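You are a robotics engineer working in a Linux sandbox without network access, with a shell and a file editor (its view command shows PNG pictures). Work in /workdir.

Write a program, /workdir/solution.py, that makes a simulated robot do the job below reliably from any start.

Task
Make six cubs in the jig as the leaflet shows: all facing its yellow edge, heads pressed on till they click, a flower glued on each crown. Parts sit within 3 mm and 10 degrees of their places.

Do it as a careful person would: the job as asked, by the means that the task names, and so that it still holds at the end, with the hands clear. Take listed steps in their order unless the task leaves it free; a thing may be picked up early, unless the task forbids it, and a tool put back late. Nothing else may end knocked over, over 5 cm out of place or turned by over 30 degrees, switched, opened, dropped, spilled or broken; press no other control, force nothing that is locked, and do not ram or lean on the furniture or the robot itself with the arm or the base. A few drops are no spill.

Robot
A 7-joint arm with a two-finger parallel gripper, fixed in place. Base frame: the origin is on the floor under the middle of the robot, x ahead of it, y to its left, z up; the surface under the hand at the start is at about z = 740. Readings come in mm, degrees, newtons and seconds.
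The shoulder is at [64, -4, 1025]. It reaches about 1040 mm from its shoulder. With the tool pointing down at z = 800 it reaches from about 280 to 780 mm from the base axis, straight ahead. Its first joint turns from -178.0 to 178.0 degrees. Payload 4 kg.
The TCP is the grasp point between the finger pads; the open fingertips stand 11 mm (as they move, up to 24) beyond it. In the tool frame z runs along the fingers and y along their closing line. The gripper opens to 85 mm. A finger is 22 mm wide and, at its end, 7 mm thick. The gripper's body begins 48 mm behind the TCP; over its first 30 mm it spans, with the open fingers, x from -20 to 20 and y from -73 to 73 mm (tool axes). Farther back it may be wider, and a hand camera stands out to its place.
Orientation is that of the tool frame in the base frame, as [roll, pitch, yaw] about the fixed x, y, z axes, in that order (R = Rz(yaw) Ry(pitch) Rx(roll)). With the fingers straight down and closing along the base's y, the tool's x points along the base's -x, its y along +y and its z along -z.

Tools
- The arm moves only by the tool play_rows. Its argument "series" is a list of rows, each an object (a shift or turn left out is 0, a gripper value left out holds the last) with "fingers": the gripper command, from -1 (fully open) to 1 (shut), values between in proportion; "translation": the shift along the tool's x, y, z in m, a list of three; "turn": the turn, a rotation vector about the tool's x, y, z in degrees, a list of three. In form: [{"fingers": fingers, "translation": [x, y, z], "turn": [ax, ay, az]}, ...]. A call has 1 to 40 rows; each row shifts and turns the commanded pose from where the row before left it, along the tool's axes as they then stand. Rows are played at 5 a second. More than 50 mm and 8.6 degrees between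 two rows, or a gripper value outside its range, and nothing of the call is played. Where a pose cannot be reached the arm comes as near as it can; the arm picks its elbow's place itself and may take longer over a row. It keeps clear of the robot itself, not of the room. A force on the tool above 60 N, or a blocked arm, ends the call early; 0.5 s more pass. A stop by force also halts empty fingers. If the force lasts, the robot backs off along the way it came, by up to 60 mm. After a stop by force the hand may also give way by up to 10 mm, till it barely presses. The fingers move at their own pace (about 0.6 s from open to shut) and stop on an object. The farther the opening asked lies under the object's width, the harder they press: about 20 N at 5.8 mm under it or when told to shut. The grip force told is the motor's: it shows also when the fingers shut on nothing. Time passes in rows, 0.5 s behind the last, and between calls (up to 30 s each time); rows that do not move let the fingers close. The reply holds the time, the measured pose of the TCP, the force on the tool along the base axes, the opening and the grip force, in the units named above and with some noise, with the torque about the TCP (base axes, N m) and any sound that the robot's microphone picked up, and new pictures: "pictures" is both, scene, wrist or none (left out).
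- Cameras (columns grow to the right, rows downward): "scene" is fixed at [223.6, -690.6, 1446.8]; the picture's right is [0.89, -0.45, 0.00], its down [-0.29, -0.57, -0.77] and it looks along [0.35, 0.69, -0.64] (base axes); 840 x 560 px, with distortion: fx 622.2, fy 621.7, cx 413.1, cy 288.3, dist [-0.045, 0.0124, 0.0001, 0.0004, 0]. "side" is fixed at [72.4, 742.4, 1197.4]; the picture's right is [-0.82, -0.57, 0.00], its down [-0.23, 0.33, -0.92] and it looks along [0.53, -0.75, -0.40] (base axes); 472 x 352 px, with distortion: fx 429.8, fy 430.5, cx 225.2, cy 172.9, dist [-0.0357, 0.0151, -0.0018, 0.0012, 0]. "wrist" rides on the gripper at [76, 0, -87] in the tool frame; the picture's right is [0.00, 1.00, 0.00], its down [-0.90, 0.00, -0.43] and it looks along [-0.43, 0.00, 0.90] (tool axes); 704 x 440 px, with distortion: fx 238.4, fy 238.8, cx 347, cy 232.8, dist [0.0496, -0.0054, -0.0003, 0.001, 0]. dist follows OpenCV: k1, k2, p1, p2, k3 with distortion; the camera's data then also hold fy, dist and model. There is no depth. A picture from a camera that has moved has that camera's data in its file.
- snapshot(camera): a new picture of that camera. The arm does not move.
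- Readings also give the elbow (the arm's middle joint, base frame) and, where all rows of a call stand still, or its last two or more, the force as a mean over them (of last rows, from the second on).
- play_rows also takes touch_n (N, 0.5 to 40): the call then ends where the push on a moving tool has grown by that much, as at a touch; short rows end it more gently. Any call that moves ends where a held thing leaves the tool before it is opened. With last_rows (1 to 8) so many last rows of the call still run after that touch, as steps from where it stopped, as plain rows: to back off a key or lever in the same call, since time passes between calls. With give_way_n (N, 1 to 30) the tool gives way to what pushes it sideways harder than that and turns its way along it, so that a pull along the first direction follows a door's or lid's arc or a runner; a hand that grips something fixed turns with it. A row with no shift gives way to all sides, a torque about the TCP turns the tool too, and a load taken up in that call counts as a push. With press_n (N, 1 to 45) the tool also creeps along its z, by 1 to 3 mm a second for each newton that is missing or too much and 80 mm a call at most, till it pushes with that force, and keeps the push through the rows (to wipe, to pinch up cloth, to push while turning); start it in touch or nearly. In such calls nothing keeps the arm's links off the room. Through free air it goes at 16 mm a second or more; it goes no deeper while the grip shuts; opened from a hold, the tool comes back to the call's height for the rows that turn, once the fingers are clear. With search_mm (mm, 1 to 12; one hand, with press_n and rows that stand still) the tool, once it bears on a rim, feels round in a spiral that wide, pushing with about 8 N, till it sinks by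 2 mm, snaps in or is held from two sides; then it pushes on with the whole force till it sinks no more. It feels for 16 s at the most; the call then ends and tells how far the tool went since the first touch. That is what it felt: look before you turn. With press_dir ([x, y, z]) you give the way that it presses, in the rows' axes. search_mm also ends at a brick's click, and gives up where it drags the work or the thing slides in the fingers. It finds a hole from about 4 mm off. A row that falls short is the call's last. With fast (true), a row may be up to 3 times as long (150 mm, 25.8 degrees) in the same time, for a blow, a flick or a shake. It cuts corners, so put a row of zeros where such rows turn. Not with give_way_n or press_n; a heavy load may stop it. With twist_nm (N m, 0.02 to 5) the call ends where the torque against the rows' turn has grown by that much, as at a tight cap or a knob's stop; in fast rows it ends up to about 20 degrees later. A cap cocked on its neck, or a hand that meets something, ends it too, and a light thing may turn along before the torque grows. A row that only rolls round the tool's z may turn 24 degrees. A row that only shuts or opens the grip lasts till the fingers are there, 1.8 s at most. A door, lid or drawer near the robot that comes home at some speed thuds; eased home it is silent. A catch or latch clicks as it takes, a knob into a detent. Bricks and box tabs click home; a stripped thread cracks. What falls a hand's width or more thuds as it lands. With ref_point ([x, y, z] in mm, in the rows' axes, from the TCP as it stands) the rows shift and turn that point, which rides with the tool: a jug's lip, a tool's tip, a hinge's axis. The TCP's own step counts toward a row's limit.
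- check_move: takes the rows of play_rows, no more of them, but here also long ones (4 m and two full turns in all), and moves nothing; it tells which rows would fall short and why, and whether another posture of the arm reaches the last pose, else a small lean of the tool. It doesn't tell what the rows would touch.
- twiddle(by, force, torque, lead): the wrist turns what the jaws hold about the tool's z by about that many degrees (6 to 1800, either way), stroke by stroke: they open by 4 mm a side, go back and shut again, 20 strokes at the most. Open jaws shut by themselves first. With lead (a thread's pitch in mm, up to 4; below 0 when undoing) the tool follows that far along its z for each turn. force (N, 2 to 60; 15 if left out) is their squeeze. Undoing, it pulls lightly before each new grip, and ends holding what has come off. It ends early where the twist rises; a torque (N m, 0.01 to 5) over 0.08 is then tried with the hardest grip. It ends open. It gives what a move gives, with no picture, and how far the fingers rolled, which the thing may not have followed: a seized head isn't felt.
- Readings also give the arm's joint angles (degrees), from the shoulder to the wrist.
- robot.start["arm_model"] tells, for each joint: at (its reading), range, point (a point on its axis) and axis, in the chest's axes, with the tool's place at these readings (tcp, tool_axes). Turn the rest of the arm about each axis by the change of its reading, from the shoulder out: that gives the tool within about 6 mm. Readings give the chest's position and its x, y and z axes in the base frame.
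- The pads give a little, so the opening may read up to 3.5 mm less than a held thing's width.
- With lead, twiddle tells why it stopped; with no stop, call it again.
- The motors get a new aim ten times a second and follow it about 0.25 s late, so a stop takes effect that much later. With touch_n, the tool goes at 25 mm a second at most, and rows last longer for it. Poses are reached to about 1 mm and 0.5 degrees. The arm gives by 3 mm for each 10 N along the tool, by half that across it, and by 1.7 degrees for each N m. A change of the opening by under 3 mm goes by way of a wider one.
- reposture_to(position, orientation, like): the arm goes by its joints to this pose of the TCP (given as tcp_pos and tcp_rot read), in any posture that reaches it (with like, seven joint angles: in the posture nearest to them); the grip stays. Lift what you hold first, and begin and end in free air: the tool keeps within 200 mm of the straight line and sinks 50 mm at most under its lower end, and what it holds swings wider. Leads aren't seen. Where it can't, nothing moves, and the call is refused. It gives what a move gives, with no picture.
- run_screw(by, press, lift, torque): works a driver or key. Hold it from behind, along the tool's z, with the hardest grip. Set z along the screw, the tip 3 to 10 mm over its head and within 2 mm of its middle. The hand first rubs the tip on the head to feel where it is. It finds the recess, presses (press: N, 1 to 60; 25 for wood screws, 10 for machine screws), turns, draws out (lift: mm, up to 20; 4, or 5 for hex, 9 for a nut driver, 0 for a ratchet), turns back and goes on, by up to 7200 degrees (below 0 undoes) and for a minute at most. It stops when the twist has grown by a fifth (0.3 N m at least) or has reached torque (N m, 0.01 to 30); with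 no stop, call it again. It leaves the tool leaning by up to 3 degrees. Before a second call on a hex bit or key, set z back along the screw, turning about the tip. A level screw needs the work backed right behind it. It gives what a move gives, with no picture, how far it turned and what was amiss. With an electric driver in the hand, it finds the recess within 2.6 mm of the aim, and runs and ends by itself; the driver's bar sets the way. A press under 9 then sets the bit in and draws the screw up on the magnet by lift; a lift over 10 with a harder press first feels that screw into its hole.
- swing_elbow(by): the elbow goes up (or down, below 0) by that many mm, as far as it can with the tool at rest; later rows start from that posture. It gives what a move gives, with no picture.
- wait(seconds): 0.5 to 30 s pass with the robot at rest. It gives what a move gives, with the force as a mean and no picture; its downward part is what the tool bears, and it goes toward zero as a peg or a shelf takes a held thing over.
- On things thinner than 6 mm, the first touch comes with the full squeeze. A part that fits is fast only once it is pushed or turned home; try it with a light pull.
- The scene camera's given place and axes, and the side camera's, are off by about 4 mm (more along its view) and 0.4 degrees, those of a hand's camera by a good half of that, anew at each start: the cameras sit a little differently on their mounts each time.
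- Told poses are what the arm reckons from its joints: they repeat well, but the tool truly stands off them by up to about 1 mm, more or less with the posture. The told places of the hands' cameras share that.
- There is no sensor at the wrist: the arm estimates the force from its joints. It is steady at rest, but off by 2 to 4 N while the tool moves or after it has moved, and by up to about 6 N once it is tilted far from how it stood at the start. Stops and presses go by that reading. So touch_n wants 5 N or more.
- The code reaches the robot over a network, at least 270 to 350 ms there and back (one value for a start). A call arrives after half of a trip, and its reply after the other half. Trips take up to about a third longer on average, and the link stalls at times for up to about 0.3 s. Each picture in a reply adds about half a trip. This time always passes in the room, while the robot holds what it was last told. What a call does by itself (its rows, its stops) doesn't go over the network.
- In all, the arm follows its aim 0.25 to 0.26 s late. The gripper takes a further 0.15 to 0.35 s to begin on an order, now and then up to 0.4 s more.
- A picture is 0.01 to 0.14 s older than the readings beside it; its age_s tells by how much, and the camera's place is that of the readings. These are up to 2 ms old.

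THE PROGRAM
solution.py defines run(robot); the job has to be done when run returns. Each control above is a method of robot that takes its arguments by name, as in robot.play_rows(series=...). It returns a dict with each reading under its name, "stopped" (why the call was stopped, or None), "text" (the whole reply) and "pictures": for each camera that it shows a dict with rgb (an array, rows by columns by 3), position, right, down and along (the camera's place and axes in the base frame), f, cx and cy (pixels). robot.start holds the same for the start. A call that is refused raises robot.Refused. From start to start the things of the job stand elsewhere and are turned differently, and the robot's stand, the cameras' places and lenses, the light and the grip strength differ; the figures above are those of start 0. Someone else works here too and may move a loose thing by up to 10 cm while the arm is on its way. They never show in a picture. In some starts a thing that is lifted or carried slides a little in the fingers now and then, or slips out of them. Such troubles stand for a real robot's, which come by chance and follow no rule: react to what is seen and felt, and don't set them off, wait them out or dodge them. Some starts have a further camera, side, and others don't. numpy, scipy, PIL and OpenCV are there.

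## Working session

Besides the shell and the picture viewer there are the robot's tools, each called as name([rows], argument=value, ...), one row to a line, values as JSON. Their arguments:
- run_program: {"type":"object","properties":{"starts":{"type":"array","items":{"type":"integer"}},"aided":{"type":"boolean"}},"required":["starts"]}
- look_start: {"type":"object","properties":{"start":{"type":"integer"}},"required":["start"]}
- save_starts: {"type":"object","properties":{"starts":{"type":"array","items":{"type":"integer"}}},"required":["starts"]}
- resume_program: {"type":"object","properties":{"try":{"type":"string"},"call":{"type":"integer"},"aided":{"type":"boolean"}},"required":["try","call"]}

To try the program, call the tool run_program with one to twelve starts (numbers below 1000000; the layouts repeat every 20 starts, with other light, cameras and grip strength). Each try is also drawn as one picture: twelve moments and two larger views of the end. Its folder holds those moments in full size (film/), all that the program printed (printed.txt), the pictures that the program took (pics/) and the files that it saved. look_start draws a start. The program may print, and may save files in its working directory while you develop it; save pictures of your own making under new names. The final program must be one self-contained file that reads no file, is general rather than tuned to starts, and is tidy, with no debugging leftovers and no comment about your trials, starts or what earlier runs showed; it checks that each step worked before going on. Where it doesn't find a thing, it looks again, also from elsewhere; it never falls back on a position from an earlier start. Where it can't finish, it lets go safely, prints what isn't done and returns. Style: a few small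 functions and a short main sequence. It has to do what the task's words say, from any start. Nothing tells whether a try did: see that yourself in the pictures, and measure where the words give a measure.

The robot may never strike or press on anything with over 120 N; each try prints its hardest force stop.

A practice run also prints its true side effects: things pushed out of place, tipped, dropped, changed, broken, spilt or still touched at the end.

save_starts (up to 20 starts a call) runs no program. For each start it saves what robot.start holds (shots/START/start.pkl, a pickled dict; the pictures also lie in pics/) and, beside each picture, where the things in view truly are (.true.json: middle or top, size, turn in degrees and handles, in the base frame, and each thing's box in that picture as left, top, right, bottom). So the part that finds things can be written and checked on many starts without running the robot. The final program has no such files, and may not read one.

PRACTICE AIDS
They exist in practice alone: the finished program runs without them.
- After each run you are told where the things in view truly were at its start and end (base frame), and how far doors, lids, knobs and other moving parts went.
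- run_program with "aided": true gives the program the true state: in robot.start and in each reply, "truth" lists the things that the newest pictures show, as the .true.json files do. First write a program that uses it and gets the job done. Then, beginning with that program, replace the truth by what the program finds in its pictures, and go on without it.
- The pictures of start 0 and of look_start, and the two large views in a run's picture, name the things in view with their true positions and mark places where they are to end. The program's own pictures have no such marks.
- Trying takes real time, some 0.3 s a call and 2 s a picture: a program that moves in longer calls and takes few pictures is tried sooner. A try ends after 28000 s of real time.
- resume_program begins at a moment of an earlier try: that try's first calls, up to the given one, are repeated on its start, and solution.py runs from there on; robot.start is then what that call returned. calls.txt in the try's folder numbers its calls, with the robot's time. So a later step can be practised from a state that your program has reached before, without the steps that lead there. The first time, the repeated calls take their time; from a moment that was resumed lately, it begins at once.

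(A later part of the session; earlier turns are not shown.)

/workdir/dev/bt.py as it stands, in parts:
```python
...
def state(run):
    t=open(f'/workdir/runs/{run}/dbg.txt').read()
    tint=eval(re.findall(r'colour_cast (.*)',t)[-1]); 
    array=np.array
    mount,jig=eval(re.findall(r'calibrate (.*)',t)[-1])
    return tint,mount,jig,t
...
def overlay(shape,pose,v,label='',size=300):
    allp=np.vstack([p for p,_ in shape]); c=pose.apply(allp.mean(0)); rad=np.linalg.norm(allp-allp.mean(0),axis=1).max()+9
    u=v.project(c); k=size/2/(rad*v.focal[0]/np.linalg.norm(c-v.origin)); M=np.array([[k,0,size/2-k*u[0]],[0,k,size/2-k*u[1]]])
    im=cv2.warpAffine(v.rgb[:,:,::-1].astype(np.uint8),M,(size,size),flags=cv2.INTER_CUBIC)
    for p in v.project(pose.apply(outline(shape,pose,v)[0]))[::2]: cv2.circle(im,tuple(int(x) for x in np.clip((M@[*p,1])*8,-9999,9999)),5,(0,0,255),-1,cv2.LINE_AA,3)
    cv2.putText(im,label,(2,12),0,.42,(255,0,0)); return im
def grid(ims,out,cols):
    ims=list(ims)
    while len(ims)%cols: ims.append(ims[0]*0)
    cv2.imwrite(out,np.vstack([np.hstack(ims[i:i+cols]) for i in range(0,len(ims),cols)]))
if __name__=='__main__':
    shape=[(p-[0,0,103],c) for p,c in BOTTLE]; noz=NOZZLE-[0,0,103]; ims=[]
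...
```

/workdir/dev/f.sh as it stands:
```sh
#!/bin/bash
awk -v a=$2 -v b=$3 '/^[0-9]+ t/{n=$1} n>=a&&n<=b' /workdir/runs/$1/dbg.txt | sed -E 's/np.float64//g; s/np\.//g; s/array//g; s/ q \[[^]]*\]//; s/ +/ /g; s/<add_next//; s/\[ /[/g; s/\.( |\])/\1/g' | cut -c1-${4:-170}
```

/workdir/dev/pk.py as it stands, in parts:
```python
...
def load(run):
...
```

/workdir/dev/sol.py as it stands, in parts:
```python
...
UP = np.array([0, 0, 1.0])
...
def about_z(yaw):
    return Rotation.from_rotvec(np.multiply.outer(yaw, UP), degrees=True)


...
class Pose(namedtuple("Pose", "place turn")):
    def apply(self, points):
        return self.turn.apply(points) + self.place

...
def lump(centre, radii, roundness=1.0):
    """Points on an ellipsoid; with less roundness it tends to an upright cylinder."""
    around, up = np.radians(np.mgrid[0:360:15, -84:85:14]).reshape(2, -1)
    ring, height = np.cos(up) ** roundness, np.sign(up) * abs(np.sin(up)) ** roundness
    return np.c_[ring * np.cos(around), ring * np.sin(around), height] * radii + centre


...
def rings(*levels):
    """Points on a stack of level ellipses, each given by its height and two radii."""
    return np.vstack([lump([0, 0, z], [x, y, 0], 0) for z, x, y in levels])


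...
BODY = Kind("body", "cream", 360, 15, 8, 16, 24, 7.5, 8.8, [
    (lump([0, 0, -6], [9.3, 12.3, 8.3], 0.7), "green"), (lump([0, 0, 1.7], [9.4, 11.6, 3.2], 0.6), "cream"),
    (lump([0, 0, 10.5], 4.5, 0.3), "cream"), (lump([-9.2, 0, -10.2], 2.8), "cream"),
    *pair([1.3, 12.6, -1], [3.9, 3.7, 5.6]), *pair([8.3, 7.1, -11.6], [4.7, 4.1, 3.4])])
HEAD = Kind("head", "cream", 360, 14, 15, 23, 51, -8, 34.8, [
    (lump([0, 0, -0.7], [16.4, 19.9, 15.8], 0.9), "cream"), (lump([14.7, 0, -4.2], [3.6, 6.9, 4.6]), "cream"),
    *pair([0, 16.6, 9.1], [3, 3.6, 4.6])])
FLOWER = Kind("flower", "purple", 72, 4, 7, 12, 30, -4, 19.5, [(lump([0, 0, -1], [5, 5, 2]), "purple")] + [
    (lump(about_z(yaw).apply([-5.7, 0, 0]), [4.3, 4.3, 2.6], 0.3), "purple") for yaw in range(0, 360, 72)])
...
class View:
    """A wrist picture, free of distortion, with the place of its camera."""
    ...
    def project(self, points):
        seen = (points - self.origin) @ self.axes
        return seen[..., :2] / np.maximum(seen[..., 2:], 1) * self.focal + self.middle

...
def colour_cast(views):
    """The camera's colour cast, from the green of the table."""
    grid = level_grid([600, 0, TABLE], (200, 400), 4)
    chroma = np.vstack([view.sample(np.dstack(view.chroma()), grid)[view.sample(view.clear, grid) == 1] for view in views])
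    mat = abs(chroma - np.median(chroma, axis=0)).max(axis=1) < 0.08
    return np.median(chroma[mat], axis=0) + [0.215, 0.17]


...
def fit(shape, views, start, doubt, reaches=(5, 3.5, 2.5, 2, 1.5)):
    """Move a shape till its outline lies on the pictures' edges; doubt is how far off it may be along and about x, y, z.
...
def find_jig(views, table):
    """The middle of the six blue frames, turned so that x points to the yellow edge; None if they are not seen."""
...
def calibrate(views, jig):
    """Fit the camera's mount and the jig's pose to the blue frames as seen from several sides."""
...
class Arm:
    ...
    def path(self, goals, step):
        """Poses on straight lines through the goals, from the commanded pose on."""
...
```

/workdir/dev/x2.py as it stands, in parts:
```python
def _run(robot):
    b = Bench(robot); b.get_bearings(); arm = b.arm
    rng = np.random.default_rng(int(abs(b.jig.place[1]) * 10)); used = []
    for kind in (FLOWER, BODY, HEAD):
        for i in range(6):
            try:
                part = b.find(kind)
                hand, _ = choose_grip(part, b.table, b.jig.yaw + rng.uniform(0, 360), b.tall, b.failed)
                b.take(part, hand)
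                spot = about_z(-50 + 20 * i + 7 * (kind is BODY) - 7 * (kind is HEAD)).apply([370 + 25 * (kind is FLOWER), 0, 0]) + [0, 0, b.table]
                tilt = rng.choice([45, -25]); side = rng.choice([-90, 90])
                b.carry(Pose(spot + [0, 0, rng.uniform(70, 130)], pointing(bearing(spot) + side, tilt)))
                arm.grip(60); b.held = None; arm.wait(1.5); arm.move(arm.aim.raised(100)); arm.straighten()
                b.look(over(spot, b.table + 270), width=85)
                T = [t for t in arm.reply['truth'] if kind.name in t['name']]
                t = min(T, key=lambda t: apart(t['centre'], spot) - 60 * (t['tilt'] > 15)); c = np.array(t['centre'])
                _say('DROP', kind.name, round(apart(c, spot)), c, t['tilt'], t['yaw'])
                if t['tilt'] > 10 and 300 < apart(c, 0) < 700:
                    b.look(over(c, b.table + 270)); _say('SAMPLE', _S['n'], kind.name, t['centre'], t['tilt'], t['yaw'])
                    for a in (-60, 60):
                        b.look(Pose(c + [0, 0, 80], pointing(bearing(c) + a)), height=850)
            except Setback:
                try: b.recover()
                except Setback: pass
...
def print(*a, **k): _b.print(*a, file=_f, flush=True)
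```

run_program(starts=[8,10,11,16,17,18], aided=true)

```text
start 8: the program ran to its end; ended at 714 s after 253 calls; force stops 2, the hardest at 91 N; side effects: cub flower on the floor; cub head on the floor; picture: runs/020_start8/film.png
truly, at the start (base frame, mm): large cub body middle [525.0, 261.0, 759.0], turned 110.0 degrees; large flower middle [647.0, -29.0, 744.0], turned 9.0 degrees; large cub body middle [677.0, 170.0, 755.0], turned 131.0 degrees; large flower middle [661.0, -94.0, 744.0], turned -84.0 degrees; large cub body middle [660.0, 398.0, 755.0], turned -174.0 degrees; large flower middle [428.0, -15.0, 744.0], turned 174.0 degrees; large cub body middle [612.0, 145.0, 755.0], turned 163.0 degrees; large flower middle [488.0, -22.0, 744.0], turned -75.0 degrees; large cub body middle [463.0, 247.0, 759.0], turned 116.0 degrees; large flower middle [767.0, 168.0, 744.0], turned -149.0 degrees; large cub body middle [609.0, 409.0, 755.0], turned -80.0 degrees; large flower middle [788.0, -107.0, 744.0], turned -164.0 degrees; large cub head middle [396.0, -327.0, 754.0], turned -35.0 degrees; large cub head middle [815.0, -338.0, 754.0], turned -91.0 degrees; large cub head middle [662.0, -188.0, 758.0], turned -134.0 degrees; large cub head middle [407.0, -126.0, 754.0], turned 75.0 degrees
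truly, at the end (base frame, mm): large cub body middle [269.0, -264.0, 749.0], turned -131.0 degrees; large cub body middle [375.0, -45.0, 755.0], turned -172.0 degrees; large flower middle [427.0, -168.0, 750.0], turned 49.0 degrees; large cub body middle [335.0, -162.0, 755.0], turned 15.0 degrees; large flower middle [333.0, 207.0, 744.0], turned 122.0 degrees; large cub body middle [306.0, 198.0, 755.0], turned -137.0 degrees; large flower middle [375.0, -174.0, 744.0], turned 144.0 degrees; large cub body middle [258.0, 268.0, 752.0], turned 2.0 degrees; large flower middle [565.0, 24.0, 758.0], turned -73.0 degrees; large cub body middle [636.0, 213.0, 749.0], turned 156.0 degrees; large flower middle [401.0, -20.0, 744.0], turned -36.0 degrees; large cub head middle [341.0, -53.0, 757.0], turned 117.0 degrees; large cub head middle [163.0, -338.0, 14.0], turned -140.0 degrees; large cub head middle [662.0, -188.0, 758.0], turned -134.0 degrees; large cub head middle [371.0, 204.0, 754.0], turned 156.0 degrees; large cub head middle [350.0, -236.0, 757.0], turned 101.0 degrees

start 10: the program ran to its end; ended at 773 s after 271 calls; force stops 0; side effects: cub flower on the floor; cub body on the floor; cub head on the floor; picture: runs/020_start10/film.png
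truly, at the start (base frame, mm): large cub body middle [470.0, 553.0, 755.0], turned -38.0 degrees; large flower middle [647.0, 87.0, 744.0], turned -13.0 degrees; large cub body middle [546.0, 548.0, 755.0], turned 76.0 degrees; large flower middle [648.0, 32.0, 744.0], turned 99.0 degrees; large cub body middle [631.0, 325.0, 759.0], turned 91.0 degrees; large flower middle [614.0, 269.0, 744.0], turned 50.0 degrees; large cub body middle [743.0, 362.0, 755.0], turned 93.0 degrees; large flower middle [783.0, 291.0, 744.0], turned -19.0 degrees; large cub body middle [636.0, 433.0, 759.0], turned 74.0 degrees; large flower middle [783.0, 114.0, 744.0], turned 22.0 degrees; large cub body middle [436.0, 118.0, 755.0], turned -170.0 degrees; large flower middle [859.0, -148.0, 744.0], turned 163.0 degrees; large cub head middle [358.0, -35.0, 754.0], turned -35.0 degrees; large cub head middle [542.0, -284.0, 754.0], turned 72.0 degrees; large cub head middle [564.0, -128.0, 758.0], turned -82.0 degrees; large cub head middle [649.0, -45.0, 758.0], turned 12.0 degrees
truly, at the end (base frame, mm): large cub body middle [254.0, 282.0, 750.0], turned 35.0 degrees; large flower middle [305.0, 322.0, 744.0], turned 97.0 degrees; large cub body middle [370.0, 113.0, 756.0], turned -49.0 degrees; large flower middle [77.0, 346.0, 4.0], turned -152.0 degrees; large cub body middle [288.0, 1015.0, 10.0], turned -71.0 degrees; large flower middle [460.0, 110.0, 744.0], turned 121.0 degrees; large cub body middle [250.0, -278.0, 755.0], turned -59.0 degrees; large flower middle [406.0, 68.0, 744.0], turned -108.0 degrees; large cub body middle [387.0, 34.0, 755.0], turned 109.0 degrees; large flower middle [363.0, -162.0, 744.0], turned -115.0 degrees; large cub body middle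 [322.0, -148.0, 750.0], turned 29.0 degrees; large flower middle [390.0, -56.0, 744.0], turned 114.0 degrees; large cub head middle [294.0, -12.0, 754.0], turned 165.0 degrees; large cub head middle [289.0, -169.0, 757.0], turned 1.0 degrees; large cub head middle [414.0, -89.0, 757.0], turned 24.0 degrees; large cub head middle [227.0, 256.0, 755.0], turned -69.0 degrees

start 11: the program ran to its end; ended at 817 s after 280 calls; force stops 0; side effects: cub body on the floor; cub head on the floor; cub flower on the floor; picture: runs/020_start11/film.png
truly, at the start (base frame, mm): large cub body middle [641.0, 330.0, 755.0], turned -86.0 degrees; large flower middle [736.0, 118.0, 744.0], turned 166.0 degrees; large cub body middle [452.0, -44.0, 755.0], turned 58.0 degrees; large flower middle [728.0, -109.0, 748.0], turned -77.0 degrees; large cub body middle [737.0, 212.0, 755.0], turned 58.0 degrees; large flower middle [787.0, -73.0, 744.0], turned 97.0 degrees; large cub body middle [404.0, 136.0, 755.0], turned 90.0 degrees; large cub body middle [468.0, 164.0, 755.0], turned 164.0 degrees; large flower middle [673.0, -229.0, 744.0], turned -105.0 degrees; large cub body middle [495.0, 23.0, 755.0], turned 15.0 degrees; large flower middle [789.0, 70.0, 744.0], turned 84.0 degrees; large cub head middle [672.0, -351.0, 758.0], turned -152.0 degrees; large cub head middle [554.0, -314.0, 758.0], turned -136.0 degrees; large cub head middle [752.0, -453.0, 754.0], turned -120.0 degrees; large cub head middle [383.0, -305.0, 754.0], turned 49.0 degrees; large cub head middle [470.0, -459.0, 754.0], turned -84.0 degrees
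truly, at the end (base frame, mm): large cub body middle [386.0, -70.0, 755.0], turned -31.0 degrees; large flower middle [303.0, -255.0, 744.0], turned 112.0 degrees; large cub body middle [-502.0, 538.0, 15.0], turned 157.0 degrees; large flower middle [425.0, 404.0, 744.0], turned 92.0 degrees; large cub body middle [252.0, -280.0, 755.0], turned 94.0 degrees; large flower middle [348.0, -180.0, 744.0], turned 115.0 degrees; large cub body middle [368.0, 66.0, 749.0], turned 53.0 degrees; large cub body middle [358.0, -84.0, 755.0], turned 26.0 degrees; large flower middle [315.0, 102.0, 744.0], turned -110.0 degrees; large cub body middle [263.0, 266.0, 749.0], turned 87.0 degrees; large flower middle [379.0, -147.0, 744.0], turned -49.0 degrees; large cub head middle [282.0, 151.0, 758.0], turned 26.0 degrees; large cub head middle [276.0, -341.0, 754.0], turned -88.0 degrees; large cub head middle [99.0, -318.0, 15.0], turned -106.0 degrees; large cub head middle [337.0, -53.0, 754.0], turned -56.0 degrees; large cub head middle [435.0, 196.0, 757.0], turned -73.0 degrees

start 16: the program ran to its end; ended at 728 s after 257 calls; force stops 0; side effects: cub body on the floor; cub flower on the floor; picture: runs/020_start16/film.png
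truly, at the start (base frame, mm): large cub body middle [662.0, 370.0, 759.0], turned -14.0 degrees; large flower middle [655.0, 219.0, 744.0], turned 117.0 degrees; large cub body middle [585.0, 492.0, 755.0], turned -25.0 degrees; large flower middle [612.0, 223.0, 744.0], turned -27.0 degrees; large cub body middle [664.0, 287.0, 759.0], turned -51.0 degrees; large flower middle [451.0, 170.0, 744.0], turned 4.0 degrees; large cub body middle [763.0, 447.0, 755.0], turned -146.0 degrees; large flower middle [399.0, 144.0, 744.0], turned -113.0 degrees; large cub body middle [433.0, 292.0, 755.0], turned 62.0 degrees; large flower middle [781.0, 79.0, 744.0], turned 62.0 degrees; large cub body middle [409.0, 487.0, 755.0], turned -60.0 degrees; large flower middle [699.0, 64.0, 748.0], turned 161.0 degrees; large cub head middle [664.0, -366.0, 754.0], turned 23.0 degrees; large cub head middle [424.0, -5.0, 754.0], turned -162.0 degrees; large cub head middle [499.0, -168.0, 754.0], turned 19.0 degrees; large cub head middle [569.0, -172.0, 758.0], turned 115.0 degrees
truly, at the end (base frame, mm): large cub body middle [341.0, 134.0, 755.0], turned -107.0 degrees; large flower middle [338.0, 0.0, 744.0], turned 34.0 degrees; large cub body middle [357.0, -46.0, 755.0], turned 1.0 degrees; large flower middle [386.0, 82.0, 744.0], turned 160.0 degrees; large cub body middle [-72.0, 569.0, 15.0], turned 159.0 degrees; large flower middle [311.0, -223.0, 744.0], turned -41.0 degrees; large cub body middle [310.0, -160.0, 755.0], turned 80.0 degrees; large flower middle [337.0, 236.0, 744.0], turned 75.0 degrees; large cub body middle [322.0, 296.0, 750.0], turned -31.0 degrees; large flower middle [230.0, 297.0, 744.0], turned 31.0 degrees; large cub body middle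 [220.0, -337.0, 756.0], turned -12.0 degrees; large flower middle [831.0, 29.0, 10.0], turned -145.0 degrees; large cub head middle [-25.0, -216.0, 63.0], turned -71.0 degrees; large cub head middle [409.0, 44.0, 755.0], turned 140.0 degrees; large cub head middle [412.0, -131.0, 755.0], turned 19.0 degrees; large cub head middle [248.0, -167.0, 757.0], turned 134.0 degrees

start 17: the program ran to its end; ended at 755 s after 272 calls; force stops 0; side effects: cub head on the floor; cub flower on the floor; picture: runs/020_start17/film.png
truly, at the start (base frame, mm): large cub body middle [648.0, 274.0, 759.0], turned -98.0 degrees; large flower middle [811.0, 261.0, 744.0], turned -34.0 degrees; large cub body middle [400.0, 316.0, 755.0], turned 70.0 degrees; large flower middle [654.0, -11.0, 744.0], turned 43.0 degrees; large cub body middle [584.0, 120.0, 755.0], turned -20.0 degrees; large flower middle [768.0, -174.0, 744.0], turned -155.0 degrees; large cub body middle [792.0, 72.0, 755.0], turned -179.0 degrees; large flower middle [672.0, 111.0, 744.0], turned 128.0 degrees; large cub body middle [580.0, 409.0, 755.0], turned -156.0 degrees; large flower middle [766.0, 134.0, 744.0], turned -140.0 degrees; large cub body middle [581.0, 190.0, 759.0], turned 111.0 degrees; large flower middle [744.0, -333.0, 744.0], turned -136.0 degrees; large cub head middle [363.0, -89.0, 754.0], turned 168.0 degrees; large cub head middle [638.0, -409.0, 754.0], turned -111.0 degrees; large cub head middle [456.0, -433.0, 754.0], turned -92.0 degrees; large cub head middle [671.0, -223.0, 758.0], turned -126.0 degrees
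truly, at the end (base frame, mm): large cub body middle [311.0, -147.0, 750.0], turned 112.0 degrees; large flower middle [292.0, -60.0, 750.0], turned 48.0 degrees; large cub body middle [242.0, 230.0, 756.0], turned 146.0 degrees; large flower middle [365.0, 232.0, 744.0], turned 145.0 degrees; large cub body middle [230.0, 292.0, 755.0], turned -101.0 degrees; large flower middle [400.0, -215.0, 750.0], turned -15.0 degrees; large cub body middle [374.0, -8.0, 755.0], turned -109.0 degrees; large flower middle [657.0, 122.0, 744.0], turned 131.0 degrees; large cub body middle [291.0, -285.0, 756.0], turned 72.0 degrees; large flower middle [396.0, -28.0, 744.0], turned 124.0 degrees; large cub body middle [356.0, 107.0, 749.0], turned -179.0 degrees; large cub head middle [310.0, 121.0, 754.0], turned 16.0 degrees; large cub head middle [305.0, -175.0, 757.0], turned -13.0 degrees; large cub head middle [-964.0, 462.0, 14.0], turned -4.0 degrees; large cub head middle [261.0, 299.0, 757.0], turned -58.0 degrees; large cub head middle [263.0, 248.0, 758.0], turned 116.0 degrees

start 18: the program ran to its end; ended at 766 s after 267 calls; force stops 0; side effects: cub head on the floor; picture: runs/020_start18/film.png
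truly, at the start (base frame, mm): large cub body middle [464.0, 120.0, 755.0], turned -161.0 degrees; large flower middle [794.0, 145.0, 744.0], turned -80.0 degrees; large cub body middle [463.0, 367.0, 755.0], turned 12.0 degrees; large flower middle [761.0, 218.0, 744.0], turned 1.0 degrees; large cub body middle [630.0, 308.0, 759.0], turned 39.0 degrees; large flower middle [715.0, 93.0, 748.0], turned 4.0 degrees; large cub body middle [710.0, 256.0, 755.0], turned -84.0 degrees; large flower middle [453.0, -18.0, 744.0], turned 130.0 degrees; large cub body middle [565.0, 127.0, 755.0], turned -27.0 degrees; large flower middle [728.0, 177.0, 744.0], turned 78.0 degrees; large cub body middle [666.0, 399.0, 755.0], turned 173.0 degrees; large flower middle [774.0, -349.0, 744.0], turned 91.0 degrees; large cub head middle [643.0, -429.0, 754.0], turned -147.0 degrees; large cub head middle [421.0, -234.0, 754.0], turned 137.0 degrees; large cub head middle [652.0, -210.0, 758.0], turned 37.0 degrees; large cub head middle [408.0, -130.0, 754.0], turned -160.0 degrees
truly, at the end (base frame, mm): large cub body middle [314.0, -138.0, 750.0], turned 125.0 degrees; large flower middle [334.0, 264.0, 744.0], turned 75.0 degrees; large cub body middle [244.0, -273.0, 755.0], turned 159.0 degrees; large flower middle [417.0, -209.0, 744.0], turned 72.0 degrees; large cub body middle [295.0, 207.0, 755.0], turned -18.0 degrees; large flower middle [606.0, 125.0, 744.0], turned -151.0 degrees; large cub body middle [391.0, 43.0, 750.0], turned -14.0 degrees; large flower middle [411.0, 57.0, 744.0], turned -119.0 degrees; large cub body middle [230.0, 254.0, 750.0], turned 112.0 degrees; large flower middle [333.0, -254.0, 744.0], turned -159.0 degrees; large cub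 body middle [341.0, 117.0, 756.0], turned 85.0 degrees; large flower middle [261.0, -294.0, 744.0], turned 115.0 degrees; large cub head middle [186.0, -72.0, 61.0], turned 33.0 degrees; large cub head middle [185.0, -204.0, 15.0], turned -161.0 degrees; large cub head middle [280.0, 240.0, 754.0], turned 128.0 degrees; large cub head middle [214.0, -202.0, 756.0], turned -27.0 degrees
```

```bash
cd /workdir/dev; grep -n "SETBACK" ../runs/020_*/dbg.txt | cut -c9-130; for k in flower body head; do echo $k $(grep -h "^DROP $k" ../runs/020_*/dbg.txt | tr -d '[]' | awk '{printf "%d/z%d/t%d ", $3, $6, $7}'); done; n=$(grep -B1 -m1 "SETBACK stopped" ../runs/020_start8/dbg.txt | grep -oP '^\d+'); grep -B4 "SETBACK stopped" ../runs/020_start8/dbg.txt | grep -P '^\d' | sed -E 's/ +/ /g' | cut -c1-180
```

```text
020_start10/dbg.txt:33:  SETBACK stopped in row 12: the held thing left the tool; the commanded pose is now the measured o
020_start11/dbg.txt:314:  SETBACK a place is out of the arm's reach
020_start17/dbg.txt:145:  SETBACK stopped in row 2: the held thing left the tool; the commanded pose is now the measured o
020_start18/dbg.txt:124:  SETBACK stopped in row 6: the held thing left the tool; the commanded pose is now the measured o
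020_start8/dbg.txt:33:  SETBACK stopped in row 14: the held thing left the tool; the commanded pose is now the measured on
020_start8/dbg.txt:165:  SETBACK the arm refused a move: it found no way there; nothing moved
020_start8/dbg.txt:220:  SETBACK stopped in row 4: the held thing left the tool; the commanded pose is now the measured on
020_start8/dbg.txt:289:  SETBACK stopped in row 14: the force on the tool passed its limit at 91 N (the readings are from 
020_start8/dbg.txt:312:  SETBACK stopped in row 14: the force on the tool passed its limit at 60 N (the readings are from 
020_start8/dbg.txt:370:  SETBACK a place is out of the arm's reach
flower 41/z744/t180 13/z744/t180 21/z744/t0 130/z744/t180 55/z744/t180 68/z744/t0 18/z744/t180 119/z744/t180 89/z744/t0 99/z744/t180 210/z744/t180 470/z744/t0 40/z744/t0 85/z744/t180 14/z744/t0 39/z744/t0 31/z744/t0 309/z4/t0 5/z750/t90 41/z744/t180 97/z744/t180 41/z744/t0 11/z744/t180 51/z744/t180 82/z744/t180 21/z744/t0 89/z744/t0 90/z750/t90 106/z744/t180 89/z744/t0 13/z744/t0 124/z744/t0
body 33/z755/t0 24/z750/t107 44/z755/t0 17/z758/t49 72/z750/t107 60/z750/t107 33/z755/t0 59/z755/t0 20/z755/t0 68/z749/t113 54/z749/t113 77/z749/t113 99/z756/t71 34/z755/t0 29/z755/t0 29/z755/t0 78/z750/t107 121/z750/t107 58/z756/t71 13/z750/t107 19/z755/t0 4/z749/t113 45/z756/t71 90/z756/t71 34/z755/t0 25/z750/t107 63/z750/t107 25/z756/t71 30/z755/t0 63/z750/t107 18/z755/t0 25/z755/t0 27/z755/t0 72/z752/t131
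head 317/z754/t0 54/z757/t107 63/z757/t146 82/z754/t180 163/z754/t180 44/z755/t123 103/z15/t123 120/z754/t0 245/z754/t180 79/z754/t0 59/z758/t108 102/z758/t108 245/z63/t123 73/z757/t91 62/z755/t123 47/z755/t123 122/z755/t123 250/z755/t123 273/z754/t0 58/z757/t91 23/z754/t0 126/z754/t180 39/z754/t180 48/z757/t110 239/z61/t123 84/z756/t108 168/z756/t108 205/z61/t123 266/z61/t123 16/z754/t0 47/z14/t180 176/z14/t180 56/z754/t0 78/z757/t77 111/z754/t180
22 t78 take n3 [765.8 168.5 790.7] [180. -8. -5.] F [ 0. 1. -1.] w 19.8 23.9 q [8, 68, -21, 41, 25, 66, -29] 
23 t81 carry n22 [ 474.1 -101.2 837. ] [-180. 10. -82.] F [-0. -2. -0.] w 0.0 19.5 q [-30, 35, -14, 102, -1, 47, -62] stopped in row 14: the held thing left the tool; the command 
136 t382 take n3 [610.9 409.2 814.6] [-180. -8. 34.] F [ 0. 1. -0.] w 8.7 24.4 q [25, 61, -30, 55, 31, 62, -18] 
137 t384 carry n14 [584.2 375.4 834.9] [180. -12. 42.] F [0. 1. 1.] w 0.0 18.6 q [19, 52, -32, 73, 32, 49, -14] stopped in row 4: the held thing left the tool; the commande 
177 t499 look n5 [ 136.3 -284.5 910.6] [180. -10. -64.] F [-0. 1. 1.] w 85.1 0.0 q [-52, 3, 27, 133, -7, 33, 20] 
178 t504 look n28 [ 172.9 -349.9 744.6] [-176. -1. -124.] F [-1. 1. 6.] w 85.5 0.0 q [-64, 38, 12, 126, -40, 15, -10] stopped in row 14: the force on the tool passed its limit at {
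193 t544 look n8 [ 136.9 -284.1 911.2] [180. -10. -64.] F [0. 2. 1.] w 85.1 0.0 q [-77, 3, 0, 133, -4, 33, 17] {'stops so far': '1, the hardest at 91 N'}
194 t548 look n28 [ 167.2 -345.4 741.4] [-179. -0. -124.] F [-4. 2. 2.] w 85.5 0.0 q [-69, 38, 5, 124, -14, 15, -37] stopped in row 14: the force on the tool passed its limit at {'
```

```bash
cd /workdir/dev; for s in 8 10 17 18; do grep -B7 "SETBACK stopped.*held thing" ../runs/020_start$s/dbg.txt | grep -v "^  SET" | sed -E 's/ q \[[^]]*\]//; s/ +/ /g' | cut -c1-115 | grep -v "feel<\|^--"; echo; done
```

```text
20 t75 take n1 [766.2 167.6 765.6] [180. -8. -5.] F [1. 1. 2.] w 30.4 0.0 
21 t76 grip<take n1 [765.9 168.2 765.5] [180. -8. -5.] F [ 1. 0. -0.] w 19.8 23.7 
 held ower [-1.9 0.1 21.4] tilt 0 rel yaw 126
22 t78 take n3 [765.8 168.5 790.7] [180. -8. -5.] F [ 0. 1. -1.] w 19.8 23.9 
 held ower [-1.8 -0.6 20.7] tilt 0 rel yaw 126
23 t81 carry n22 [ 474.1 -101.2 837. ] [-180. 10. -82.] F [-0. -2. -0.] w 0.0 19.5 stopped in row 14: the held thin
133 t377 take n1 [607.3 406.7 822.2] [180. -8. 34.] F [0. 1. 2.] w 23.9 0.1 
135 t381 grip<take n1 [611. 409.1 789.9] [-180. -8. 34.] F [1. 2. 2.] w 8.7 23.2 
 held body [-6.5 -1. 34.3] tilt 0 rel yaw 156
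136 t382 take n3 [610.9 409.2 814.6] [-180. -8. 34.] F [ 0. 1. -0.] w 8.7 24.4 
 held body [-6.4 -0.9 34. ] tilt 0 rel yaw 156
137 t384 carry n14 [584.2 375.4 834.9] [180. -12. 42.] F [0. 1. 1.] w 0.0 18.6 stopped in row 4: the held thing lef

20 t73 take n1 [614.4 272.2 764.5] [180. -0. 85.] F [ 0. -0. 0.] w 30.4 0.0 
21 t74 grip<take n1 [614.5 272.2 764.5] [180. -0. 85.] F [ 0. -0. 1.] w 19.6 32.2 
 held ower [-3.3 -0.3 20.5] tilt 0 rel yaw -126
22 t76 take n3 [614.5 272.1 789.6] [180. -0. 85.] F [-1. -1. -1.] w 19.6 31.8 
 held ower [-3.1 0.7 20.6] tilt 0 rel yaw -126
23 t79 carry n22 [440.9 -2.9 836.5] [-180. 12. 63.] F [1. 1. 0.] w 0.0 26.0 stopped in row 12: the held thing left 

91 t258 take n1 [666.7 116.5 795.7] [180. 0. -51.] F [0. 2. 0.] w 30.4 0.0 
93 t261 take n1 [666.8 116.1 765.3] [180. 0. -51.] F [1. 2. 1.] w 30.4 0.1 
94 t263 grip<take n1 [666.9 116. 765.4] [180. 0. -51.] F [2. 2. 0.] w 19.6 27.8 
 held ower [ 7.9 -0.3 21.4] tilt 0 rel yaw 89
95 t264 take n3 [667.2 116.7 790. ] [180. 0. -51.] F [-1. 2. 0.] w 19.6 0.0 
96 t265 carry n16 [668. 116.6 793.4] [-180. -0. -51.] F [ 1. -1. -0.] w 0.0 22.9 stopped in row 2: the held thing l

79 t237 take n1 [714.7 80.5 770. ] [-180. 10. -87.] F [ 0. 3. -1.] w 30.1 0.1 
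80 t239 grip<take n1 [714.7 80.6 769.9] [-180. 10. -87.] F [-2. 2. -1.] w 20.5 27.2 
 held ower [-8.3 0. 23.8] tilt 0 rel yaw 1
81 t240 take n3 [715.3 80.1 794.9] [-180. 10. -86.] F [ 0. 2. -3.] w 20.5 27.0 
 held ower [-8.8 -0.4 23.8] tilt 0 rel yaw 0
82 t242 carry n29 [665.5 98. 819.1] [-180. 3. -59.] F [-1. -1. -2.] w 0.0 20.1 stopped in row 6: the held thing lef
```

```bash
cd /workdir/dev; cat > ds.py <<'EOF'
from bt import *
import glob,ast,os
def samples():
    if os.path.exists('/tmp/ds.pkl'): return pickle.load(open('/tmp/ds.pkl','rb'))
    out=[]
    for run in sorted(glob.glob('/workdir/runs/020_*')):
        run=run.split('/')[-1]; t=open(f'/workdir/runs/{run}/dbg.txt').read(); D=load(run)
        tint=[float(x) for x in re.findall(r'colour_cast \[array\(\[(.*?)\]',t)[-1].split(',')]
        V=[View(D[n],(0,0),np.zeros(6)) for n in range(2,10)]; tint=colour_cast(V)
        for v in V: v.tint=tint
        close=[View(d,tint,np.zeros(6)) for d in D.values() if d['where'][:2]==['look','get_bearings']]
        mount,jig=calibrate(V+close,find_jig(V,740))
        for m in re.finditer(r'SAMPLE (\d+) (\w+) (\[.*?\]) (\d+) (\S+)',t):
            n=int(m[1]); c=np.array(ast.literal_eval(m[3]))
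            if c[2]<700: continue
            ns=[k for k in D if n<=k<=n+4 and D[k]['where']==['look']][:3]
            out.append(dict(run=run[9:],n=n,kind=m[2],c=c,tilt=int(m[4]),yaw=float(m[5]),reps=[D[k] for k in ns],tint=tint,mount=mount))
    pickle.dump(out,open('/tmp/ds.pkl','wb')); return out
def crop(v,c,size=130,rad=27):
    u=v.project(c); k=size/2/(rad*v.focal[0]/np.linalg.norm(c-v.origin)); M=np.array([[k,0,size/2-k*u[0]],[0,k,size/2-k*u[1]]])
    return cv2.warpAffine(v.rgb[:,:,::-1].astype(np.uint8),M,(size,size),flags=cv2.INTER_CUBIC)
if __name__=='__main__':
    S=samples(); ims=[]; seen={}
    for s in sorted(S,key=lambda s:(s['kind'],s['tilt'])):
        key=(s['kind'],s['tilt']); seen[key]=seen.get(key,0)+1
        if seen[key]>(3 if s['tilt']==180 else 2 if s['tilt'] in (123,107,113,71) else 1) or len(s['reps'])<3: continue
        for d in s['reps']:
            im=crop(View(d,s['tint'],s['mount']),s['c'],140,16 if s['kind']=='flower' else 27); cv2.putText(im,f"{s['run']}/{s['n']} t{s['tilt']} z{s['c'][2]:.0f}",(2,11),0,.38,(0,0,255)); ims.append(im)
    print(seen); grid(ims,'a.png',9)
EOF
grep -m1 colour_cast ../runs/020_start8/dbg.txt; python ds.py
```

```text
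    colour_cast [array([ 0.1, -0.1])]
{('body', 49): 1, ('body', 71): 5, ('body', 107): 9, ('body', 113): 4, ('body', 131): 1, ('flower', 90): 2, ('flower', 180): 15, ('head', 77): 1, ('head', 91): 1, ('head', 107): 1, ('head', 108): 2, ('head', 110): 1, ('head', 123): 5, ('head', 146): 1, ('head', 180): 4}
```

View /workdir/dev/a.png

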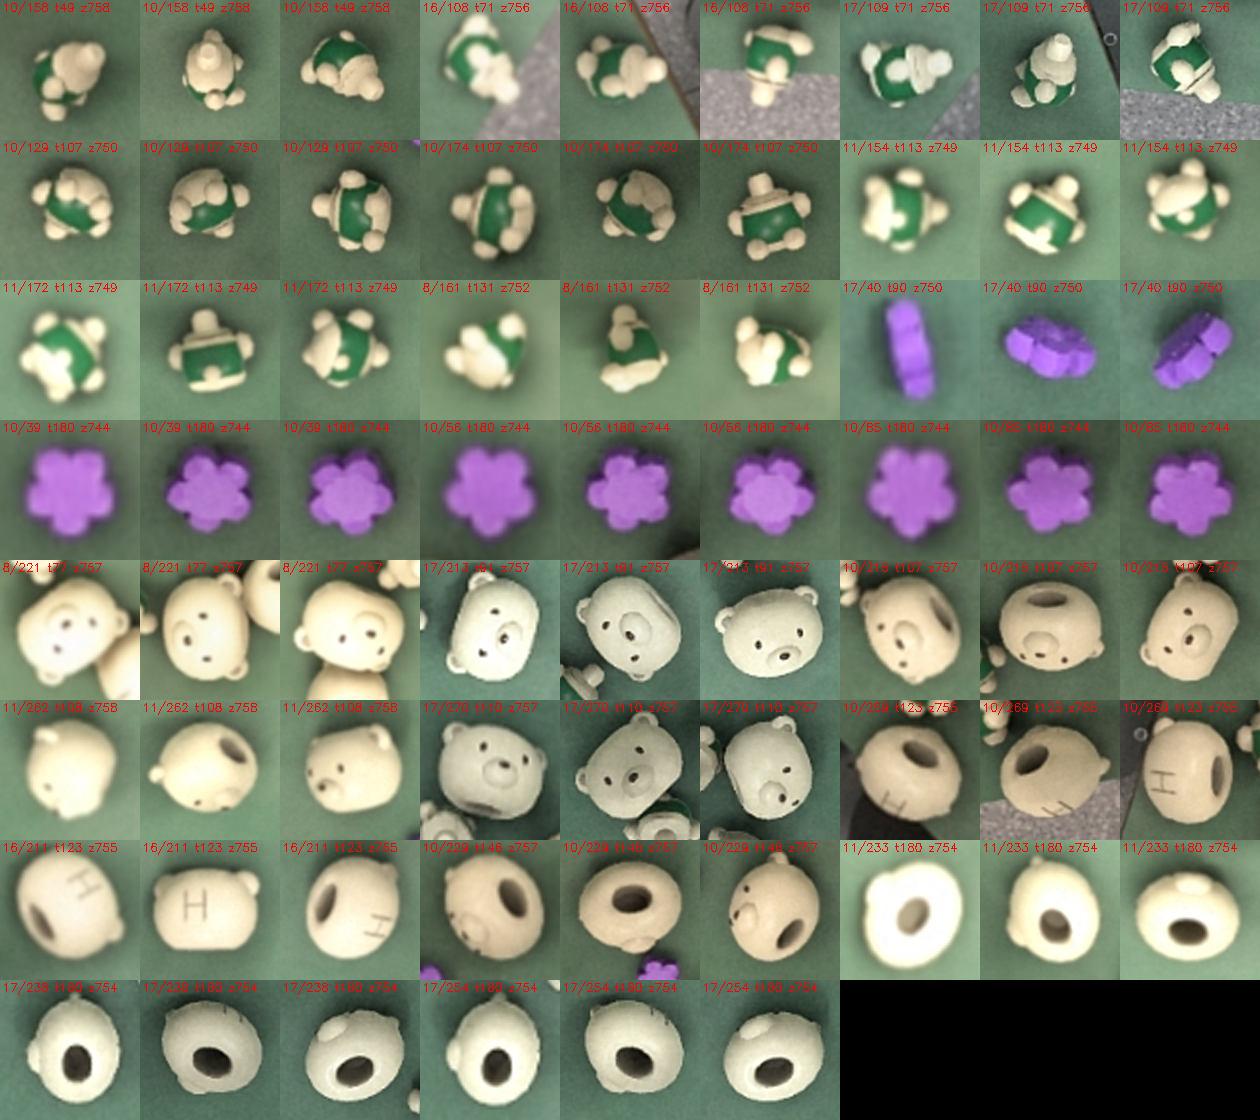

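```bash
cd /workdir/dev; python - <<'EOF'
import re,glob,numpy as np
for f in sorted(glob.glob('/workdir/runs/020*/dbg.txt')):
    prev=None
    for l in open(f):
        m=re.match(r'(\d+) t\d+ (\S+)',l)
        if m:
            n=int(m[1]); who=m[2]
            if who.startswith('grip'): prev=None
        m=re.match(r'\s+held (\w+) \[(.*?)\] tilt (\d+)',l)
        if m:
            cur=np.array([*map(float,m[2].split())])
            if prev is not None and abs(cur-prev).max()>1.6: print(f.split('/')[-2],n,who,m[1],np.round(cur-prev,1))
            prev=cur
EOF
./f.sh 018_start7 284 297 140 | grep -v "take_b"; grep -h "fit see_held bottle" ../runs/018_*/dbg.txt | grep -oP 'lean \K\S+' | sort -n | tail -12 | tr '\n' ' '
```

```text
020_start11 83 carry ower [-1.8  0.2 -0.4]
020_start8 113 carry body [1.  1.7 0.2]
020_start8 214 carry head [1.3 2.2 0.6]
020_start8 231 carry head [ 0.6 -1.8  0.1]
288 t779 look<dab<add_flower n12 [538.8 100.2 935.5] [180 27 -154] F [1 -1 -0] w 35.5 9.3 
 fit see_held bottle [543.8 103.3 923 ] yaw 35.2 lean 1.7 share 0.45 
289 t781 dab<add_flower n1 [537.5 98.2 904.8] [180 27 -154] F [1 -0 -1] w 35.5 8.7 
290 t783 feel<dab<add_flower n6 [537.7 97.8 895.3] [180 27 -154] F [1 -0 0] w 35.5 8.9 STOP 
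291 t787 look<return_bottle<dab n13 [745.4 -181.1 946.5] [-179 26 -178] F [1 -1 -0] w 35.5 9.1 
 fit see_held bottle [752.1 -180.7 933.3] yaw 11.2 lean 0.8 share 0.44 
292 t788 return_bottle<dab<add_flower n1 [744.6 -181.9 905.4] [-179 27 -177] F [2 -3 3] w 35.5 9.6 
293 t791 feel<return_bottle<dab n5 [744.3 -181.6 864.3] [-179 27 -177] F [1 -0 -1] w 35.5 9.5 STOP 
 SETBACK the bottle does not go into its stand
294 t793 look<return_bottle<recover n4 [746.3 -181.4 946.3] [-179 26 -177] F [3 -0 -1] w 35.5 9.0 
 fit see_held bottle [752.3 -180.8 933.4] yaw 11.3 lean 3.3 share 0.44 
295 t794 return_bottle<recover n1 [748.3 -182.1 904.7] [-179 23 -177] F [0 -1 2] w 35.5 9.3 
296 t798 feel<return_bottle<recover n5 [747.9 -181.1 855 ] [-179 23 -177] F [4 0 1] w 35.5 9.4 STOP 
297 t799 grip<return_bottle<recover n1 [747.8 -181.1 854.9] [-179 23 -177] F [2 -0 -1] w 60.1 0.0 
6.9 7.2 7.5 7.6 7.6 7.8 7.8 7.9 7.9 7.9 8.9 9.1 
```

```bash
cd /workdir/dev; nproc; cat > t1.py <<'EOF'
from ds import *
import time
from multiprocessing import Pool
S=samples()
HS=HEAD.shape+[(lump([0,0,-14],[5,6.5,0]),'dark'),(lump([18,0,-3],[0,2,1.5]),'dark')]+[(lump([15.2,y,1],[0,1.2,1.4]),'dark') for y in (-7.5,7.5)]
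def share_all(shape,V,pose):
    return [fit(shape,[v],pose,[.01]*6,reaches=(1.5,))[1] for v in V]
def job(s):
    cv2.setNumThreads(1)
    V=[View(d,s['tint'],s['mount']) for d in s['reps']]; shape={'body':BODY.shape,'head':HS,'flower':FLOWER.shape}[s['kind']]
    t=time.time(); R=Rotation.random(2000,random_state=1); R=R[abs(np.degrees(np.arccos(R.apply(UP)[:,2]))-s['tilt'])<12][:90] if s['tilt']<175 else about_z(np.arange(0,360,24.))*Rotation.from_euler('x',180,degrees=True)
    res=[]
    for r in R:
        p,_=fit(shape,V,Pose(s['c'],r),[3,3,3,20,20,20],reaches=(7,5,3.5,2.5,2,1.5)); res.append((np.mean(share_all(shape,V,p)),p))
    res.sort(key=lambda x:-x[0]); sh,p=res[0]
    return s,sh,p,time.time()-t,len(R),[overlay(shape,p,v,f"{s['run']}/{s['n']} t{s['tilt']} {p.lean:.0f}",140) for v in V]
seen={}; J=[]
for s in sorted(S,key=lambda s:(s['kind'],s['tilt'])):
    key=(s['kind'],s['tilt']); seen[key]=seen.get(key,0)+1
    if seen[key]<=(2 if s['tilt'] in (123,107,113,71,108) else 1) and len(s['reps'])==3: J.append(s)
ims=[]
with Pool(8) as P:
    for s,sh,p,t,n,im in P.map(job,J):
        print(s['kind'],s['tilt'],f'{sh:.2f} lean {p.lean:.0f} down',np.round(p.turn.inv().apply(-UP)*100),p.place-s['c'],f'{t/n:.2f}s'); ims+=im
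grid(ims,'a.png',9)
EOF
OMP_NUM_THREADS=1 python t1.py
```

```text
2
body 49 0.43 lean 50 down [  1.  76. -65.] [ 0.6 -0.8  0. ] 0.27s
body 71 0.31 lean 72 down [  0. -95. -30.] [ 1.2  0.4 -0.9] 0.28s
body 71 0.33 lean 73 down [ -0. -96. -29.] [-0.6  0.2 -2.3] 0.27s
body 107 0.26 lean 123 down [-47.  69.  55.] [-0.6 -3.5 -4.4] 0.28s
body 107 0.30 lean 109 down [-95.  -5.  32.] [ 0.1 -1.3 -0.9] 0.29s
body 113 0.33 lean 119 down [88. -1. 48.] [-0.1  0.1  0.9] 0.27s
body 113 0.26 lean 143 down [-60.   3.  80.] [-1.7  0.3 -2.4] 0.28s
body 131 0.22 lean 148 down [-15.  51.  85.] [-3.4  1.5  1.2] 0.27s
flower 90 0.44 lean 94 down [-79.  62.   7.] [-0.  -0.9  0.2] 0.22s
flower 180 0.66 lean 177 down [  5.  -3. 100.] [-0.2 -0.1  0.1] 0.21s
head 77 0.43 lean 74 down [ 93.  25. -28.] [ 1.3  0.1 -0.1] 0.30s
head 91 0.52 lean 90 down [ 97. -24.   0.] [-0.3 -1.  -0.8] 0.30s
head 107 0.47 lean 107 down [ 93. -22.  29.] [-0.1 -0.7 -1. ] 0.30s
head 108 0.48 lean 109 down [77. 54. 33.] [ 0.8  0.6 -0.2] 0.29s
head 108 0.49 lean 109 down [78. 54. 32.] [0.8 0.6 0. ] 0.31s
head 110 0.45 lean 110 down [-92.  21.  34.] [ 0.1 -0.5 -1. ] 0.30s
head 123 0.50 lean 124 down [ 79. -25.  56.] [-0.9 -0.3  1. ] 0.29s
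head 123 0.45 lean 123 down [81. 19. 55.] [2.  0.  1.7] 0.15s
head 146 0.56 lean 146 down [55.  8. 83.] [ 0.3 -1.4 -1.2] 0.09s
head 180 0.56 lean 179 down [  1.  -0. 100.] [-1.8  0.7  1.4] 0.14s
```

View /workdir/dev/a.png

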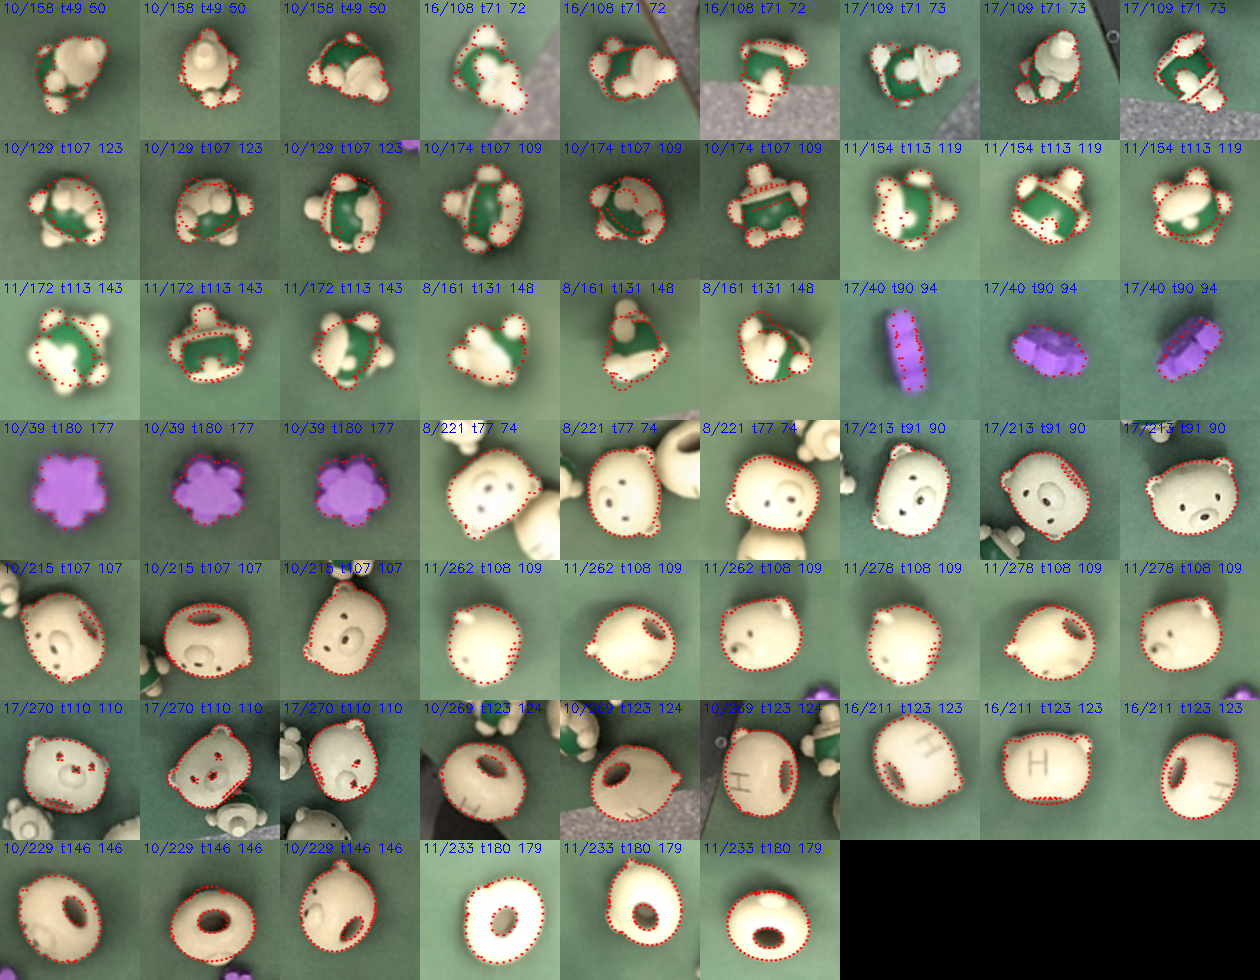

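```bash
cd /workdir/dev; cat > t2.py <<'EOF'
from ds import *
S=samples()
def rest(down): return Rotation.align_vectors([-UP],[down])[0]
BS=[(rings((-9,9.4,12.4),(-4,9.6,12.5),(1,9.2,11.8)),'green'),(rings((-15,7,9.6),(-12.5,8.8,11.6),(-9.5,9.4,12.4)),'cream')]+BODY.shape[1:]
DOWN={107:[-95,0,30],113:[92,0,39],71:[0,95,-32],131:[0,75,66]}
ims=[]
for run,n,vi in (('10',174,2),('11',172,1),('16',108,2),('16',108,1),('11',154,1),('8',161,1)):
    s=next(s for s in S if s['run']==run and s['n']==n); V=[View(d,s['tint'],s['mount']) for d in s['reps']]
    best=None
    for side in (1,-1):
      for y in range(0,360,24):
        p,_=fit(BS,V,Pose(s['c'],about_z(y)*rest(np.multiply(DOWN[s['tilt']],[1,side,1]))),[3,3,3,6,6,20],reaches=(7,5,3.5,2.5,2,1.5))
        sh=np.mean([fit(BS,[v],p,[.01]*6,reaches=(1.5,))[1] for v in V])
        if best is None or sh>best[0]: best=sh,p
    sh,p=best; print(run,n,s['tilt'],round(sh,2),round(p.lean),np.round(p.turn.inv().apply(-UP)*100),p.place-s['c'])
    ims.append(overlay(BS,p,V[vi],f'{run} {n}',330))
grid(ims,'a.png',3)
EOF
python t2.py
```

```text
10 174 107 0.32 109 [-94.  -1.  33.] [-0.3 -0.8 -0.3]
11 172 113 0.29 112 [93. -4. 38.] [ 0.3 -0.2  0. ]
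16 108 71 0.34 69 [ -1. -93. -36.] [ 1.5  0.2 -0.6]
16 108 71 0.34 69 [ -1. -93. -36.] [ 1.5  0.2 -0.6]
11 154 113 0.35 117 [89. -3. 45.] [-0.2  0.3  0.5]
8 161 131 0.34 133 [  0. -74.  68.] [ 2.8 -0.7 -0.1]
```

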